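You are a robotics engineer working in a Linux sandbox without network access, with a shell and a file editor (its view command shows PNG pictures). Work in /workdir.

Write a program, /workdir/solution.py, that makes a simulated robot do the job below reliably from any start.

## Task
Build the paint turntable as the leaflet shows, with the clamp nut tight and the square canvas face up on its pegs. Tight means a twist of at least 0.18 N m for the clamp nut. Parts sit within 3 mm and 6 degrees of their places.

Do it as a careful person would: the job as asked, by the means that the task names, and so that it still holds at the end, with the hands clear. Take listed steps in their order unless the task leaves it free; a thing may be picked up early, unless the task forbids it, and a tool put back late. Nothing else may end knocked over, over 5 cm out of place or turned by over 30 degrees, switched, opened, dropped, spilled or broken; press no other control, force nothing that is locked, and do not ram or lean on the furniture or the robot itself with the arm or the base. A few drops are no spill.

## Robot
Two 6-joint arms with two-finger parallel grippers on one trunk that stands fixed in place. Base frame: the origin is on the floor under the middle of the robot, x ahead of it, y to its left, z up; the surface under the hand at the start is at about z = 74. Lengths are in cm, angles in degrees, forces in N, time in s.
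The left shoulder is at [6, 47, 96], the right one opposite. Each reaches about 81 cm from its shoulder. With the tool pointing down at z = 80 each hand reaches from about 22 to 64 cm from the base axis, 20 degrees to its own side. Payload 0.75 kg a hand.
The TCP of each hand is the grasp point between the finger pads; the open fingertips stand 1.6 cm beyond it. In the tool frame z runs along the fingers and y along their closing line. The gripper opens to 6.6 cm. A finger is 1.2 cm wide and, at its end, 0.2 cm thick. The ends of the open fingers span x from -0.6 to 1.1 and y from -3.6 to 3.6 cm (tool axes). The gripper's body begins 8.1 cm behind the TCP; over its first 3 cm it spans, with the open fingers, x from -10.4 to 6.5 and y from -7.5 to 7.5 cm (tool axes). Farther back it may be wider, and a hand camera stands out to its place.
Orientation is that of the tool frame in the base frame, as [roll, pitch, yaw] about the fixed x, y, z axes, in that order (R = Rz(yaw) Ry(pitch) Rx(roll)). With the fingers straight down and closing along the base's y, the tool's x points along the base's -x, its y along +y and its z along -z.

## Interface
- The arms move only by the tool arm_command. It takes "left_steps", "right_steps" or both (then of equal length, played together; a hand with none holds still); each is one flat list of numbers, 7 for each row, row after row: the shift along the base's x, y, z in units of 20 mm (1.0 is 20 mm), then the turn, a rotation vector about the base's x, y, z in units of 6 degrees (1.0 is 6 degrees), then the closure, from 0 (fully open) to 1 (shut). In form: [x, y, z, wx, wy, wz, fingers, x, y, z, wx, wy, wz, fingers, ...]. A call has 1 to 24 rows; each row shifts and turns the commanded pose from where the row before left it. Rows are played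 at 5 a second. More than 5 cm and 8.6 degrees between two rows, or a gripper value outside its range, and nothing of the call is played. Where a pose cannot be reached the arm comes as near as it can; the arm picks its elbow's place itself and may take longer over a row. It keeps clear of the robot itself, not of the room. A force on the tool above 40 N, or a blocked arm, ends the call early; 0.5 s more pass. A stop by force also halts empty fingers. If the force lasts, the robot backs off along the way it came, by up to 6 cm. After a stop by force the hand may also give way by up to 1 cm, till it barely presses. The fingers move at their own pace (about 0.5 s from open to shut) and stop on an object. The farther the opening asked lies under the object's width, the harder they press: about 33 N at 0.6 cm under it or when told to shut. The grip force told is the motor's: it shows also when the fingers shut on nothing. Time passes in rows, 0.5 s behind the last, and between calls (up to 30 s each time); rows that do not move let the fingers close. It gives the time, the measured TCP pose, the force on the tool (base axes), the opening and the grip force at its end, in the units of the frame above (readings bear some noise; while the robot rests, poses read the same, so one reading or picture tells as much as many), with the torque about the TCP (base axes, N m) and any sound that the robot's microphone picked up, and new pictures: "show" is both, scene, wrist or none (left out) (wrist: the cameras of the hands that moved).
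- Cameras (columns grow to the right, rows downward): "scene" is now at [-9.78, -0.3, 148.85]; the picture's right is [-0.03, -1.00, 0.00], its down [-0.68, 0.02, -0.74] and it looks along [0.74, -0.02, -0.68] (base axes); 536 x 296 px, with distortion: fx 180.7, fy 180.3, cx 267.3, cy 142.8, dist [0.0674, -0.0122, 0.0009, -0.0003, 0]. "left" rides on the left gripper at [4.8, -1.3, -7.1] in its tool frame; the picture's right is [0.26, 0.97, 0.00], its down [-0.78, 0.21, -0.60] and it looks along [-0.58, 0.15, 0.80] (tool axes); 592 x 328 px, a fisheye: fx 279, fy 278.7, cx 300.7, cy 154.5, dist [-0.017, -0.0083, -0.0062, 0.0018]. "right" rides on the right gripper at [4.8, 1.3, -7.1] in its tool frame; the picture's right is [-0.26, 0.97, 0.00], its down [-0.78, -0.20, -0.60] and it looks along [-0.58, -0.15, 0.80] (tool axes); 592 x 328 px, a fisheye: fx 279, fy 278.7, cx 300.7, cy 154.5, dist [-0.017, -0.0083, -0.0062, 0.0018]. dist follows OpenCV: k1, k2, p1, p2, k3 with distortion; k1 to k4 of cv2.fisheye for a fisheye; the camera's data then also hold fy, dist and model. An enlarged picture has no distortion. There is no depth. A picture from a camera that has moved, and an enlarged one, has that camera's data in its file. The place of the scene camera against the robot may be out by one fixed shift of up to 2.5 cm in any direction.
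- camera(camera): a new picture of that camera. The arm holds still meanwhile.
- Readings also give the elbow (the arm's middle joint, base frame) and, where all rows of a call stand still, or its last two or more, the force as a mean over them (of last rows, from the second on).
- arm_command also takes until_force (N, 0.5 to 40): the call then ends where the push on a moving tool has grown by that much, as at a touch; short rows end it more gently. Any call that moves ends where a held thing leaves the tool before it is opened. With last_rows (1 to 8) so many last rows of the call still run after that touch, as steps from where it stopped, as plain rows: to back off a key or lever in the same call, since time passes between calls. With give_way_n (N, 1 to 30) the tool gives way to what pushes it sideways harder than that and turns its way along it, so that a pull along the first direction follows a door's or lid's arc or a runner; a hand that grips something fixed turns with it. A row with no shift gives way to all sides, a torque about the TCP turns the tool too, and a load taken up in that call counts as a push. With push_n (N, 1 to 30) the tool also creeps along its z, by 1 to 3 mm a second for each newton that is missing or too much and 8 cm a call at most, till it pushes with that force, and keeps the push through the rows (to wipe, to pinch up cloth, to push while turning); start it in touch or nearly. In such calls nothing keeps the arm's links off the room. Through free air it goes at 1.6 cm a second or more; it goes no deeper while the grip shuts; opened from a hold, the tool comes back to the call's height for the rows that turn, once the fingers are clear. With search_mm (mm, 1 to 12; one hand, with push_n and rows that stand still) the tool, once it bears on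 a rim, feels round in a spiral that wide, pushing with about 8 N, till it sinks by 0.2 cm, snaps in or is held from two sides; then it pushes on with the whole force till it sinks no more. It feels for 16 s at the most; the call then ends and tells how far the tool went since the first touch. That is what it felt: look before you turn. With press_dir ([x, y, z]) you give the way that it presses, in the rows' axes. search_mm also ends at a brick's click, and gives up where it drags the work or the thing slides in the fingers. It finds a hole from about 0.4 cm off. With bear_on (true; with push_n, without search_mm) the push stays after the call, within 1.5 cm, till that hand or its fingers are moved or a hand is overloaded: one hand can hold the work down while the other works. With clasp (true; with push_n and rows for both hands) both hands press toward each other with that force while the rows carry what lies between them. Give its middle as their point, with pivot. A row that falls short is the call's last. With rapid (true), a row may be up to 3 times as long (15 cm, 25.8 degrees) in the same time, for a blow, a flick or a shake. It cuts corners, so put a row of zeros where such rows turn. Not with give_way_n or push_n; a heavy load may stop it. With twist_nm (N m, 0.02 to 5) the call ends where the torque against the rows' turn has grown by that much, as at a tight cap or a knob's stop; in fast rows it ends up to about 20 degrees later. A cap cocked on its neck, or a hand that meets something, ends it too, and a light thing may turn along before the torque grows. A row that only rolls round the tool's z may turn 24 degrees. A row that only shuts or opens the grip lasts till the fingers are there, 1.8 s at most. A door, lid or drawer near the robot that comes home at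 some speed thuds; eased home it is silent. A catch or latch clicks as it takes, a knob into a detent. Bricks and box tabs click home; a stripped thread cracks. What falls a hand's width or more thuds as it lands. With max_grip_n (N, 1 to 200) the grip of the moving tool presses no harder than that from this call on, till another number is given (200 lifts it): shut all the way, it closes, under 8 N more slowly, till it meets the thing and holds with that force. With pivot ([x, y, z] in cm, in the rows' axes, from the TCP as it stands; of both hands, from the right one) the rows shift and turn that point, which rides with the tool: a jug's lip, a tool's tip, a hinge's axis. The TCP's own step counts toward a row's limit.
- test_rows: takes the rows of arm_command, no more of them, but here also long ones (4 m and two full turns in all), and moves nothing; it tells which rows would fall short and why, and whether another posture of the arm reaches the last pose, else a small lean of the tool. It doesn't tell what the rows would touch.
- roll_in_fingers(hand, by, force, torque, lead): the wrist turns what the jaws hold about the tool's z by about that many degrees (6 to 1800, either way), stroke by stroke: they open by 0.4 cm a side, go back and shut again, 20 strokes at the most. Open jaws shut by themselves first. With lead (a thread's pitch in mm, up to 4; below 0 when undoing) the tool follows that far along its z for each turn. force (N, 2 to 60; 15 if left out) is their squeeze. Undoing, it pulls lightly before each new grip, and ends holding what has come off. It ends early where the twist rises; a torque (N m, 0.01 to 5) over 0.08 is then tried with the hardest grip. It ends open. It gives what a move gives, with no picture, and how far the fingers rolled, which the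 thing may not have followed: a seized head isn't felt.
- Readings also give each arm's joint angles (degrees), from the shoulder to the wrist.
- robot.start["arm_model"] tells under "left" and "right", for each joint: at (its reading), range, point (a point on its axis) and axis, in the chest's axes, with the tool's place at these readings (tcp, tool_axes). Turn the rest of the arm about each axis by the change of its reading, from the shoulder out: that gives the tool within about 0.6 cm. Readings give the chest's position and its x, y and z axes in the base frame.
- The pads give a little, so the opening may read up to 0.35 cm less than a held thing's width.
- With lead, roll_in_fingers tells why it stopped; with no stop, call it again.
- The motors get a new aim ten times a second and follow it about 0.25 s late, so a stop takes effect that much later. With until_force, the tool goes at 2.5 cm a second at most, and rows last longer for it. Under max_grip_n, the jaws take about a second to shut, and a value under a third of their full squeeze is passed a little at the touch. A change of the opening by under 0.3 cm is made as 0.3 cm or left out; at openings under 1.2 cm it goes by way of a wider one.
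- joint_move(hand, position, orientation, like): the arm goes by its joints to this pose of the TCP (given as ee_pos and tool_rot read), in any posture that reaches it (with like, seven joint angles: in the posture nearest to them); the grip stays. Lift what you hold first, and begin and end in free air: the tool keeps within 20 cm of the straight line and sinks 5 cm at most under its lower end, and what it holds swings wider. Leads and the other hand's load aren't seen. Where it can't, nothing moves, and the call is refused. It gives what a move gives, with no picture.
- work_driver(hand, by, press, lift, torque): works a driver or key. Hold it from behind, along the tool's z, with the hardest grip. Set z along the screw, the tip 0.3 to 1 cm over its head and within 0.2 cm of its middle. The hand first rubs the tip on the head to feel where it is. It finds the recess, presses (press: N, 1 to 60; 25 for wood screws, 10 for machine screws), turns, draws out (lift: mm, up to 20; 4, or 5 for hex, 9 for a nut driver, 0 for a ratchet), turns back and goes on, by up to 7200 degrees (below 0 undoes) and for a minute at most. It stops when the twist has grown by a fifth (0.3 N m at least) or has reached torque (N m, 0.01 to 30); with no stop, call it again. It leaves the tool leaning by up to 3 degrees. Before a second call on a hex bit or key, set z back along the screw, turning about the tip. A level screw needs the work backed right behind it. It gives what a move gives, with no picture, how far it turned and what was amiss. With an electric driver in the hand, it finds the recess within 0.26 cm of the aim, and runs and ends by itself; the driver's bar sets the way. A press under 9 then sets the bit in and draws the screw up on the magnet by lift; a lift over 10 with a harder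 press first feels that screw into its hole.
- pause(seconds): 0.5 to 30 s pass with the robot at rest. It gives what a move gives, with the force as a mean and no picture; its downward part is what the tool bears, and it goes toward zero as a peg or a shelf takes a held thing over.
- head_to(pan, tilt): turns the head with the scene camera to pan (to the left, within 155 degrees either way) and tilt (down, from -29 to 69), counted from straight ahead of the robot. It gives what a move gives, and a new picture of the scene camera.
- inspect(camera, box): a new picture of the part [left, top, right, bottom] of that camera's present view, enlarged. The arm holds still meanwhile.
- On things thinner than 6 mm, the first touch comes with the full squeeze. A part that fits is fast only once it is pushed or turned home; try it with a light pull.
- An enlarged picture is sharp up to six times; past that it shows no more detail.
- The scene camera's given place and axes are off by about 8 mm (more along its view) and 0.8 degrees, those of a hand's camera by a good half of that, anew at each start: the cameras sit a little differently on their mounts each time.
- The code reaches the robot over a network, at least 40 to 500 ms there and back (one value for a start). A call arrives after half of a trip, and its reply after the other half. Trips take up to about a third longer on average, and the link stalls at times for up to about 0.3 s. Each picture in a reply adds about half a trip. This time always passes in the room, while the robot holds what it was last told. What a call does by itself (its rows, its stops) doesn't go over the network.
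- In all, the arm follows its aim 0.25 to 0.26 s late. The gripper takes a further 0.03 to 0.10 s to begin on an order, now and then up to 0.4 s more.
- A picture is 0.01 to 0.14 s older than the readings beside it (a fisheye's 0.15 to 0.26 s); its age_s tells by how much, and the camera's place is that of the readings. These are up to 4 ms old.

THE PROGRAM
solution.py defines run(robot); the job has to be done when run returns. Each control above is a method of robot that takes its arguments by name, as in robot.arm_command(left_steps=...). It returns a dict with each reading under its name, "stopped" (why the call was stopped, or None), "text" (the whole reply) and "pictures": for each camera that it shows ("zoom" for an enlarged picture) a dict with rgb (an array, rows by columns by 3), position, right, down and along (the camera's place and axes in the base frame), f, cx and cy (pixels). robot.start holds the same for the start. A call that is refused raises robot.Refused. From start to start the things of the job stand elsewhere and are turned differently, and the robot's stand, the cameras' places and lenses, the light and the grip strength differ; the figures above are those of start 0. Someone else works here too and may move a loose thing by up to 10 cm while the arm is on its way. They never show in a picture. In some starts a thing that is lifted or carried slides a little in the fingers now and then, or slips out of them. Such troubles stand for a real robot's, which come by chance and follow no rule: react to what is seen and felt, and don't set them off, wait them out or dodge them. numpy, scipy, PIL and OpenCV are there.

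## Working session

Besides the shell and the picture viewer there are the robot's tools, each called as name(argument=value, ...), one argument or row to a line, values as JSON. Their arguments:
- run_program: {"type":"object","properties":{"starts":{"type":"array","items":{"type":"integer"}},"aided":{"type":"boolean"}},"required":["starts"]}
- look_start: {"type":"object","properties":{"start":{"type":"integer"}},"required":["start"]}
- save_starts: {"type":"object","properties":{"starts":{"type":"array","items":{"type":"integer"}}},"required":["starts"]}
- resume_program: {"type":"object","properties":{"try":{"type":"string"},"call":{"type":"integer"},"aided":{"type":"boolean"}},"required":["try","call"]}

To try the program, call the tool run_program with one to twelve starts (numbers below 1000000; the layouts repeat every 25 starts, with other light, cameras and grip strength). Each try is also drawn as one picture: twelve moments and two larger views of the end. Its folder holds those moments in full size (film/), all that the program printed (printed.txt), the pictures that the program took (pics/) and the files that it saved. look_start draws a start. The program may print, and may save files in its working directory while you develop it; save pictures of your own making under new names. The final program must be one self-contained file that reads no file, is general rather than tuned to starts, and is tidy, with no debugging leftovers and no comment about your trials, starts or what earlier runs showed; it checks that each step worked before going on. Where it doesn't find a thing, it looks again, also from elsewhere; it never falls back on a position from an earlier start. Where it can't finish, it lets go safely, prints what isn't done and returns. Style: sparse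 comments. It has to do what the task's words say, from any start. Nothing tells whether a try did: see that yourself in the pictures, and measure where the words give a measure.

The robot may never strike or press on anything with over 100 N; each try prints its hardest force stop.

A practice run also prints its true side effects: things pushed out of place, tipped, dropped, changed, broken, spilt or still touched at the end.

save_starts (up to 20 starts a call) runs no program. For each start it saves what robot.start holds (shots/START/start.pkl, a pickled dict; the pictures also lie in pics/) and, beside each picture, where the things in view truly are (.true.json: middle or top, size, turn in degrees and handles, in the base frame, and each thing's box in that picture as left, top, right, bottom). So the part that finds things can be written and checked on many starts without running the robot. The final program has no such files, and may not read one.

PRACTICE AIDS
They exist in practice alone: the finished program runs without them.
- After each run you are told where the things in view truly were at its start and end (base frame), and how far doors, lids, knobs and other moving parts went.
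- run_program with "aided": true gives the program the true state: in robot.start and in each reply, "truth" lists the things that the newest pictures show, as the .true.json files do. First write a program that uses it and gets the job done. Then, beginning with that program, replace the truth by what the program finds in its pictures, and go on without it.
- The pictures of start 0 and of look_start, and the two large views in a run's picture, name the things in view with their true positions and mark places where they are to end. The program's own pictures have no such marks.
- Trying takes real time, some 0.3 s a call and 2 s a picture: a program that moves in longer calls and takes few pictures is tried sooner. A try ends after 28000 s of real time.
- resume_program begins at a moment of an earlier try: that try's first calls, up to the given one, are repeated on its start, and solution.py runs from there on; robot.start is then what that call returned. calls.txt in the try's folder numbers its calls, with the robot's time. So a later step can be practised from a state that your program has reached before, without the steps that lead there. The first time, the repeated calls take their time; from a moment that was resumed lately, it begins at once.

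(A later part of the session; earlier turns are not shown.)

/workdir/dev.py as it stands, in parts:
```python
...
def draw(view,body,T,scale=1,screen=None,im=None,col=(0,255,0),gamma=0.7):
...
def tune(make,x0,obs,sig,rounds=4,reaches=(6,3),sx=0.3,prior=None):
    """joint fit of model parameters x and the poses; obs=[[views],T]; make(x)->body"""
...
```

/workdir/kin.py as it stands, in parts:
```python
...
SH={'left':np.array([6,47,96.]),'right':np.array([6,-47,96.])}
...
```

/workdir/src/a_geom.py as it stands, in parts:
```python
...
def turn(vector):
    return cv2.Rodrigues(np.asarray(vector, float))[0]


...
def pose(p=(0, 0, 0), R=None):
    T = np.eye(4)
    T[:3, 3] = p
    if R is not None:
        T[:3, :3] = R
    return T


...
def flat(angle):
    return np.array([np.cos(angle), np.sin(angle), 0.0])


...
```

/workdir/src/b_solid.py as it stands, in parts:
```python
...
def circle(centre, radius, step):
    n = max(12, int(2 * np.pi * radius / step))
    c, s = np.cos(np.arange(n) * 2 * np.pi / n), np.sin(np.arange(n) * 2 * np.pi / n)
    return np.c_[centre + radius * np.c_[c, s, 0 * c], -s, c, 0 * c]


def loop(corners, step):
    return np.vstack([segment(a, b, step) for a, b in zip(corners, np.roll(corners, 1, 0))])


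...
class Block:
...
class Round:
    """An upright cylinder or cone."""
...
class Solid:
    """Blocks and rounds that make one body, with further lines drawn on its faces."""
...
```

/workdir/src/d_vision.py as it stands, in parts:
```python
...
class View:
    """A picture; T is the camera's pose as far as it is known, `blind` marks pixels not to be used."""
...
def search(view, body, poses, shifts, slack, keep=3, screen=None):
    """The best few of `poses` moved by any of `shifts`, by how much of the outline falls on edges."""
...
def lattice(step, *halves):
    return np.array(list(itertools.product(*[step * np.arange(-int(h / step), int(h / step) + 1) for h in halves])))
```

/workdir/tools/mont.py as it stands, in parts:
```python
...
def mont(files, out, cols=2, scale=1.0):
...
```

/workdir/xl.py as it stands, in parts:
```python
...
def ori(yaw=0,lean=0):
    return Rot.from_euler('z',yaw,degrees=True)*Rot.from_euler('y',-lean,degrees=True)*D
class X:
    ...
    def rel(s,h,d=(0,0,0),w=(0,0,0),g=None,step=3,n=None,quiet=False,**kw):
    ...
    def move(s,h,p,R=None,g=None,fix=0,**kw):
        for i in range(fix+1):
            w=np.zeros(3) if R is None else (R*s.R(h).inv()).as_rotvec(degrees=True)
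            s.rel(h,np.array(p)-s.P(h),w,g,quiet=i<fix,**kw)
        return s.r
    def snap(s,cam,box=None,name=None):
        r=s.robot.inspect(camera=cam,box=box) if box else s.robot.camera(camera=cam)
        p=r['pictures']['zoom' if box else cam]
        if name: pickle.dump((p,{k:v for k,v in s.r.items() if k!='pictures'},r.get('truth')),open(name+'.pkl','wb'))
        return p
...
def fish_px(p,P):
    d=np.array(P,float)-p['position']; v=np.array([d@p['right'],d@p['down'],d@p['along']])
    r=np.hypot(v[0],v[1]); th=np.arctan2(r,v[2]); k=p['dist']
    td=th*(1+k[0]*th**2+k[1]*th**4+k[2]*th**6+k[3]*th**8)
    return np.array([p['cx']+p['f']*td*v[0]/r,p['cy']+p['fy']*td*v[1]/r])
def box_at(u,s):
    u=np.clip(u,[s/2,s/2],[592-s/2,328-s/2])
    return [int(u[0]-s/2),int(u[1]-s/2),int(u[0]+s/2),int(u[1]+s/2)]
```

```bash
cd /workdir
cat > solution.py <<'EOF'
import sys; sys.path.insert(0,'/workdir')
from xl import *
import kin
def run(robot):
    x=X(robot); pics=[]
    T={}
    for t in robot.start['truth']: T.setdefault(t['name'],[]).append(t)
    B=np.array((T.get('turntable base') or T['turntable board'])[0]['centre']); B[2]=0
    def look(h,tag,P,yaw,lean,dist,size,t=None):
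        R=ori(yaw,lean); M=R.as_matrix(); s=-1 if h=='left' else 1
        cam=M@[4.8,s*1.3,-7.1]; way=M@[-0.45,-s*0.13,0.88]
        p=np.array(P)-way*dist-cam
        if np.linalg.norm(p-M[:,2]*20-SH[h])>59.5: print('far',tag,yaw,lean); return
        x.rel(h,[0,0,max(0,94-x.P(h)[2])],quiet=True)
        x.move(h,[p[0],p[1],max(p[2],94)],R,step=4); x.move(h,p,R)
        f=x.snap(h); u=fish_px(f,P)
        z=x.snap(h,box_at(u,min(328,size/dist*279+50)))
        pics.append(dict(h=h,tag=tag,fish=f,pic=z,P=P,t=t,r={k:v for k,v in x.r.items() if k not in('pictures','text','truth')}))
    x.say=lambda *a:None
    x.move('left',[25,45,110],D)
    c=B+[-12.5,-12.5,77.5]
    look('right','post',c,0,0,15,7); look('right','post',c,0,-20,16,7); look('right','post',B+[-12.5,12.5,77.5],90,10,15,7); look('right','post',B+[-12.5,12.5,77.5],45,25,15,7)
    look('right','spindle',B+[0,0,77.5],45,0,15,6); look('right','spindle',B+[0,0,77.5],45,30,15,6)
    C=np.array(T['square canvas'][0]['centre'])
    look('right','canvas',C,90,20,28,22); look('right','canvas',C,60,10,28,22); look('right','canvas',C,120,10,28,22); look('right','canvas',C,90,35,25,22)
    look('right','rack',B+[-6,-30,77],0,20,33,30); look('right','rack',B+[-6,-22,77],-20,25,30,20); look('right','rack',B+[0,-25,80],0,-20,30,30)
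    x.move('right',[25,-45,110],D)
    for n,size in (('thrust bearing',4),('turntable hub',7),('turntable arm',20),('thick washer',4),('canvas peg',5),('clamp nut',4)):
        for t in T[n][:2]:
            P=np.array(t['centre']); a=np.degrees(np.arctan2(P[1]-47,P[0]-6))
            for dy,lean in ((0,0),(20,28)):
                look('left',n,P,a+dy,lean,25 if size>10 else 16,size,t)
            if size>10: look('left',n+' mid',P,a,10,16,5,t)
    look('left','rings',B+[-13.5,28,75.5],0,0,25,20)
    pickle.dump(dict(pics=pics,base=B),open('data.pkl','wb'))
EOF
```

```text
(no output)
```

run_program(
  starts=[3,7],
  aided=true,
)

```text
start 3: the program ran to its end; ended at 159 s after 162 calls; force stops 0; side effects: none; picture: runs/009_start3/film.png
truly, at the start (base frame, cm): thrust bearing middle [35.3, 16.0, 75.4], turned -90.0 degrees; turntable hub middle [23.9, 36.0, 77.5], turned -177.0 degrees; turntable arm middle [43.0, 21.5, 75.5], turned 108.0 degrees; turntable arm middle [54.5, 32.8, 75.5], turned -115.0 degrees; thick washer middle [23.0, 12.8, 74.8], turned -106.0 degrees; canvas peg middle [42.7, 34.5, 77.0], turned -121.0 degrees; canvas peg middle [28.5, 16.5, 77.0], turned 93.0 degrees; canvas peg middle [36.4, 29.8, 77.0], turned 82.0 degrees; canvas peg middle [39.7, 43.4, 75.1], turned 169.0 degrees; square canvas middle [40.8, -41.6, 82.5], turned -90.0 degrees; splash wall middle [40.8, -21.9, 80.4], turned 0.0 degrees; splash wall middle [40.8, -26.4, 80.4], turned 0.0 degrees; splash wall middle [40.8, -30.9, 80.4], turned 0.0 degrees; splash wall middle [40.8, -35.4, 80.4], turned 0.0 degrees; clamp nut middle [54.8, 18.9, 75.5], turned 147.0 degrees; turntable base middle [40.8, -4.0, 77.2], turned -90.0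 degrees
truly, at the end (base frame, cm): thrust bearing middle [35.3, 16.0, 75.4], turned -90.0 degrees; turntable hub middle [23.9, 36.0, 77.5], turned -177.0 degrees; turntable arm middle [43.0, 21.5, 75.5], turned 108.0 degrees; turntable arm middle [54.5, 32.8, 75.5], turned -115.0 degrees; thick washer middle [23.0, 12.8, 74.8], turned -106.0 degrees; canvas peg middle [46.8, 26.0, 76.1], turned -154.0 degrees; canvas peg middle [28.5, 16.5, 77.0], turned 93.0 degrees; canvas peg middle [36.4, 29.8, 77.0], turned 82.0 degrees; canvas peg middle [39.7, 43.4, 75.1], turned 169.0 degrees; square canvas middle [40.8, -41.6, 82.5], turned -90.0 degrees; splash wall middle [40.8, -21.9, 80.4], turned 0.0 degrees; splash wall middle [40.8, -26.4, 80.4], turned 0.0 degrees; splash wall middle [40.8, -30.9, 80.4], turned 0.0 degrees; splash wall middle [40.8, -35.4, 80.4], turned 0.0 degrees; clamp nut middle [54.8, 18.9, 75.5], turned 147.0 degrees; turntable base middle [40.8, -4.0, 77.2], turned -90.0 degrees

start 7: the program ran to its end; ended at 151 s after 157 calls; force stops 0; side effects: none; picture: runs/009_start7/film.png
truly, at the start (base frame, cm): thrust bearing middle [28.5, 39.2, 75.3], turned -114.0 degrees; turntable hub middle [50.0, 43.7, 76.5], turned -111.0 degrees; turntable arm middle [41.7, 14.4, 75.5], turned 174.0 degrees; turntable arm middle [56.9, 28.1, 75.5], turned 22.0 degrees; thick washer middle [62.3, 19.1, 75.1], turned 180.0 degrees; canvas peg middle [44.8, 36.0, 77.0], turned 145.0 degrees; canvas peg middle [29.3, 26.1, 77.0], turned 112.0 degrees; canvas peg middle [28.1, 1.7, 76.1], turned -134.0 degrees; canvas peg middle [40.6, 19.9, 77.0], turned 108.0 degrees; square canvas middle [45.8, -41.6, 82.5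], turned -90.0 degrees; splash wall middle [45.8, -21.9, 80.4], turned 0.0 degrees; splash wall middle [45.8, -26.4, 80.4], turned 0.0 degrees; splash wall middle [45.8, -30.9, 80.4], turned 0.0 degrees; splash wall middle [45.8, -35.4, 80.4], turned 0.0 degrees; clamp nut middle [35.7, 33.6, 75.5], turned -122.0 degrees; turntable base middle [45.8, -4.0, 77.2], turned -90.0 degrees
truly, at the end (base frame, cm): thrust bearing middle [28.5, 39.2, 75.3], turned -114.0 degrees; turntable hub middle [50.0, 43.7, 76.5], turned -111.0 degrees; turntable arm middle [41.7, 14.4, 75.5], turned 174.0 degrees; turntable arm middle [56.9, 28.1, 75.5], turned 22.0 degrees; thick washer middle [62.3, 19.1, 75.1], turned 180.0 degrees; canvas peg middle [44.8, 36.0, 77.0], turned 145.0 degrees; canvas peg middle [29.3, 26.1, 77.0], turned 112.0 degrees; canvas peg middle [28.1, 1.7, 76.1], turned -134.0 degrees; canvas peg middle [40.6, 19.9, 77.0], turned 108.0 degrees; square canvas middle [45.8, -41.6, 82.5], turned -90.0 degrees; splash wall middle [45.8, -21.9, 80.4], turned 0.0 degrees; splash wall middle [45.8, -26.4, 80.4], turned 0.0 degrees; splash wall middle [45.8, -30.9, 80.4], turned 0.0 degrees; splash wall middle [45.8, -35.4, 80.4], turned 0.0 degrees; clamp nut middle [35.7, 33.6, 75.5], turned -122.0 degrees; turntable base middle [45.8, -4.0, 77.2], turned -90.0 degrees
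far thick washer -26.36115246661119 0
```

```bash
cd /workdir; python3 - <<'EOF'
from dev import *
D=pickle.load(open('runs/009_start3/data.pkl','rb'))
print([(i,p['tag']) for i,p in enumerate(D['pics'])])
mont([draw(View(p['pic']),None,None) for p in D['pics'][:12]],'tmp/m.png',4,0.75)
EOF
```

```text
[(0, 'post'), (1, 'post'), (2, 'post'), (3, 'post'), (4, 'spindle'), (5, 'spindle'), (6, 'canvas'), (7, 'canvas'), (8, 'canvas'), (9, 'canvas'), (10, 'rack'), (11, 'rack'), (12, 'rack'), (13, 'thrust bearing'), (14, 'thrust bearing'), (15, 'turntable hub'), (16, 'turntable hub'), (17, 'turntable arm'), (18, 'turntable arm'), (19, 'turntable arm mid'), (20, 'turntable arm'), (21, 'turntable arm'), (22, 'turntable arm mid'), (23, 'thick washer'), (24, 'thick washer'), (25, 'canvas peg'), (26, 'canvas peg'), (27, 'canvas peg'), (28, 'canvas peg'), (29, 'clamp nut'), (30, 'clamp nut'), (31, 'rings')]
```

View /workdir/tmp/m.png

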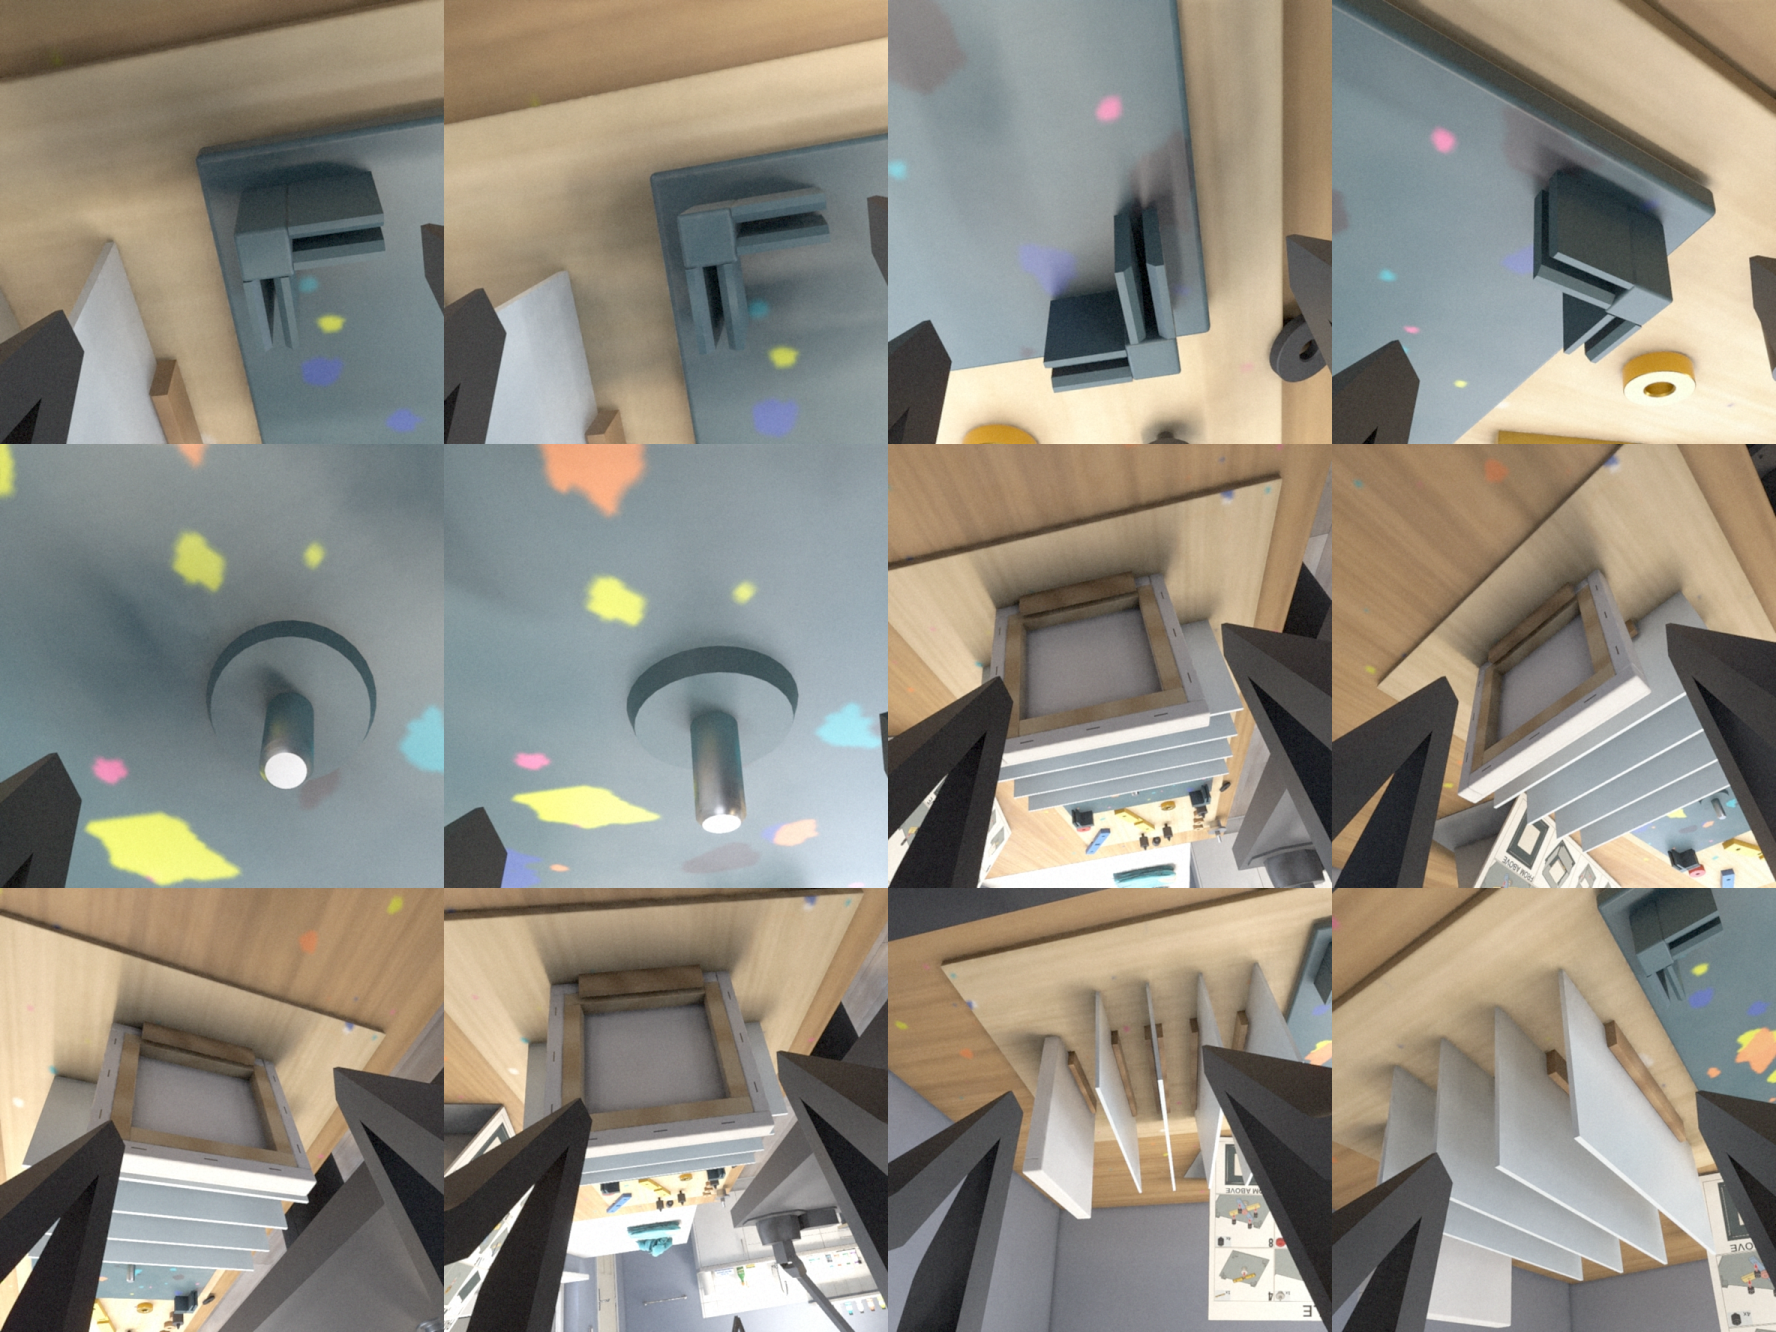

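```bash
cd /workdir; python3 - <<'EOF'
from dev import *
D=pickle.load(open('runs/009_start3/data.pkl','rb')); E=pickle.load(open('runs/009_start7/data.pkl','rb'))
print([(i,p['tag']) for i,p in enumerate(E['pics'])][13:])
mont([draw(View(p['pic']),None,None) for p in [D['pics'][i] for i in (14,16,17,19,22,24,28,30)]+[E['pics'][i] for i in (13,14,15,16)]],'tmp/m.png',4,0.7)
EOF
```

```text
[(13, 'thrust bearing'), (14, 'thrust bearing'), (15, 'turntable hub'), (16, 'turntable hub'), (17, 'turntable arm'), (18, 'turntable arm'), (19, 'turntable arm mid'), (20, 'turntable arm'), (21, 'turntable arm'), (22, 'turntable arm mid'), (23, 'thick washer'), (24, 'canvas peg'), (25, 'canvas peg'), (26, 'canvas peg'), (27, 'canvas peg'), (28, 'clamp nut'), (29, 'clamp nut'), (30, 'rings')]
```

View /workdir/tmp/m.png

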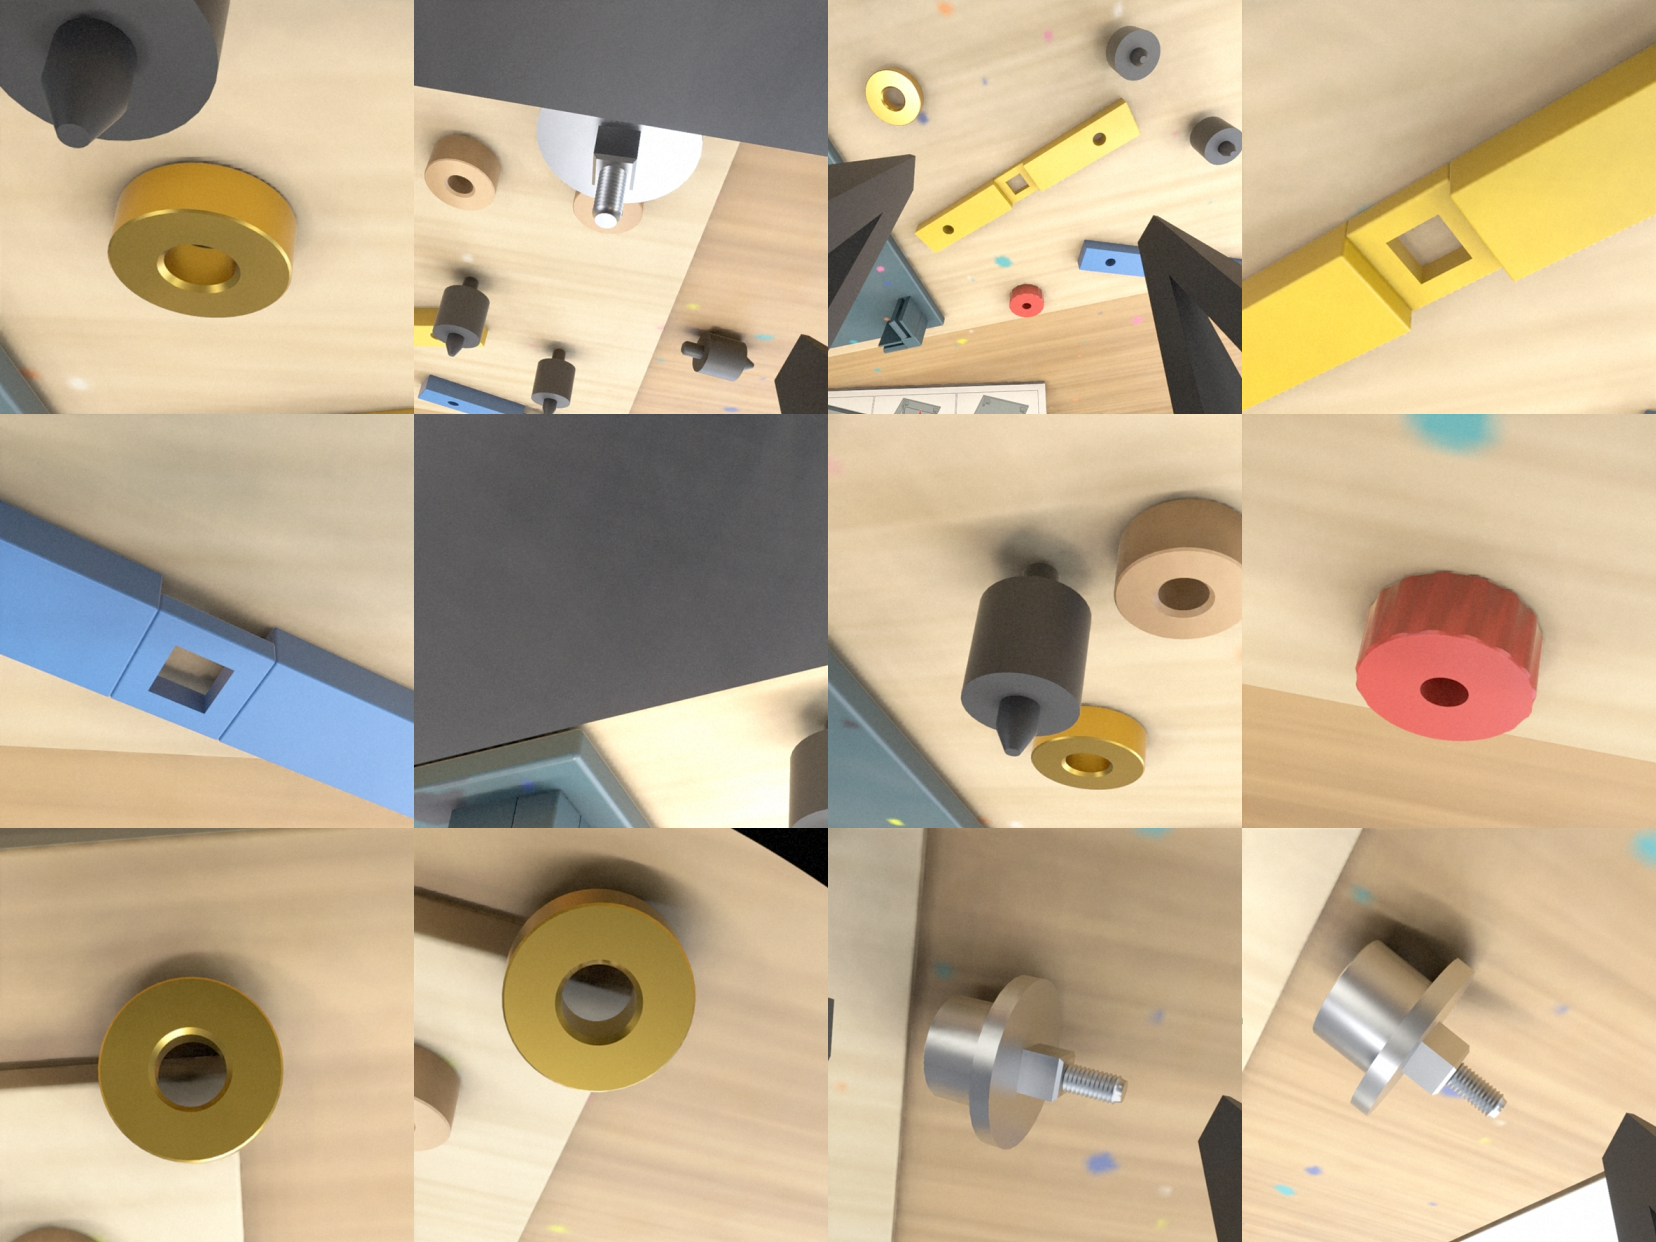

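```bash
cd /workdir; cat > tmp/dims.py <<'EOF'
import sys; sys.path.insert(0,'/workdir')
from dev import *
PP=sum([pickle.load(open(f'runs/009_start{s}/data.pkl','rb'))['pics'] for s in (3,7)],[])
st=0.07
def ring(x): return Solid([Round(0,x[0],x[1])],[circle(EZ*x[0],x[2],st)],st)
def hub(x): return Solid([Round(0,x[0],x[1]),Round(x[0],x[2],x[3]),Block((-x[4],-x[4],x[2]),(x[4],x[4],x[5])),Round(x[5],x[7],x[6])],[],st)
def peg(x): return Solid([Round(0,x[0],x[1]),Round(x[0],x[2],x[3]),Round(x[2],x[4],x[5]),Round(x[4],x[7],x[5],x[6])],[],st)
def arm(x,blue):
    L,W,H,n,h,a,hx,hr,Wm=x
    z=(H-h,H) if blue else (0,h)
    return Solid([Block((-L,-W,0),(-n,W,H)),Block((n,-W,0),(L,W,H)),Block((-n,-Wm,z[0]),(n,Wm,z[1]))],[loop([(a,a,z[1]),(a,-a,z[1]),(-a,-a,z[1]),(-a,a,z[1])],st),circle([hx,0,H],hr,st),circle([-hx,0,H],hr,st)],st)
def start(p,body,mid):
    t=p['t']; P=np.array(t['centre']); out=[]
    for az in (np.arange(0,360,15) if t['tilt']>2 else [0]):
        for yw in ([t['yaw']] if t['tilt']<=2 else [0,30,60]):
            R=turn(flat(az*DEG)*t['tilt']*DEG)@turn(EZ*yw*DEG) if t['tilt']<=2 else turn(EZ*az*DEG)@turn(EX*t['tilt']*DEG)@turn(EZ*yw*DEG)
            out.append(pose(P-R[:,2]*mid,R))
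    return out
sig=[1.5,1.5,1.5,.12,.12,.12]; ims=[]
for name,make,x,sx,mid in (('thrust bearing',ring,[1,1.6,.75],[.1,.001,.2],.5),('thick washer',ring,[.5,1.4,.48],[.1,.001,.2],.25),('clamp nut',ring,[1.3,1.57,.42],[.001,.1,.2],.65),
    ('turntable hub',hub,[1.7,1.6,2.2,2.4,.6,3.4,.4,5.3],[.3,.3,.3,.001,.2,.3,.1,.1],2.65),('canvas peg',peg,[1.05,.4,3.2,1.15,3.7,.4,.15,4.3],[.3,.1,.3,.05,.3,.1,.1,.001],2.15),
    ('turntable arm',arm,[8.8,1.2,1.2,1.25,.6,.65,6.4,.45,1.15],[.001,.1,.1,.2,.2,.2,.5,.2,.1],.6)):
    if len(sys.argv)>1 and sys.argv[1] not in name: continue
    obs=[]; k=0
    for p in PP:
        if not p['tag'].startswith(name): continue
        ex=[(k//3)%2==1] if make is arm else []; k+=1
        v=View(p['pic']); b=make(x,*ex)
        sl=max(3,int(v.f[0]/16*0.12))
        c=search(v,b,start(p,b,mid),lattice(0.25,3,3,0.75 if p['t']['tilt']<3 else 0),sl,8)
        F=max((Fit([v],b,T,sig,(2*sl+6,10,4)) for T in c),key=lambda f:f.score)
        if F.score>0.4: obs.append([[v],F.T]+ex)
    print(name,len(obs),k); x=tune(make,x,obs,sig,6,(10,4),sx)
    ims+=[draw(o[0][0],make(x,*o[2:]),o[1]) for o in (obs[1],obs[-1])]
mont(ims,'tmp/m.png',4,0.7)
EOF
time python3 tmp/dims.py
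```

```text
thrust bearing 4 4
x [1.015, 1.6, 0.74] 
sd [0.003, 0.001, 0.001] 
score 0.7645672750258584
thick washer 2 3
x [0.45, 1.4, 0.461] 
sd [0.004, 0.001, 0.003] 
score 0.7650987013303516
clamp nut 4 4
x [1.3, 1.536, 0.425] 
sd [0.001, 0.003, 0.004] 
score 0.6798524315530962
turntable hub 4 4
x [1.774, 1.577, 2.319, 2.4, 0.598, 3.508, 0.376, 5.378] 
sd [0.005, 0.005, 0.006, 0.001, 0.001, 0.007, 0.002, 0.012] 
score 0.547396071931164
canvas peg 6 8
x [1.045, 0.366, 3.283, 1.162, 3.763, 0.402, 0.151, 4.3] 
sd [0.005, 0.005, 0.003, 0.002, 0.004, 0.001, 0.002, 0.001] 
score 0.787731385432668
turntable arm 12 12
x [8.8, 1.187, 1.178, 1.241, 0.574, 0.631, 6.41, 0.416, 1.185] 
sd [0.001, 0.001, 0.003, 0.001, 0.003, 0.001, 0.004, 0.002, 0.001] 
score 0.8712762972983841
real	0m29.689s
user	0m28.463s
sys	0m0.578s
```

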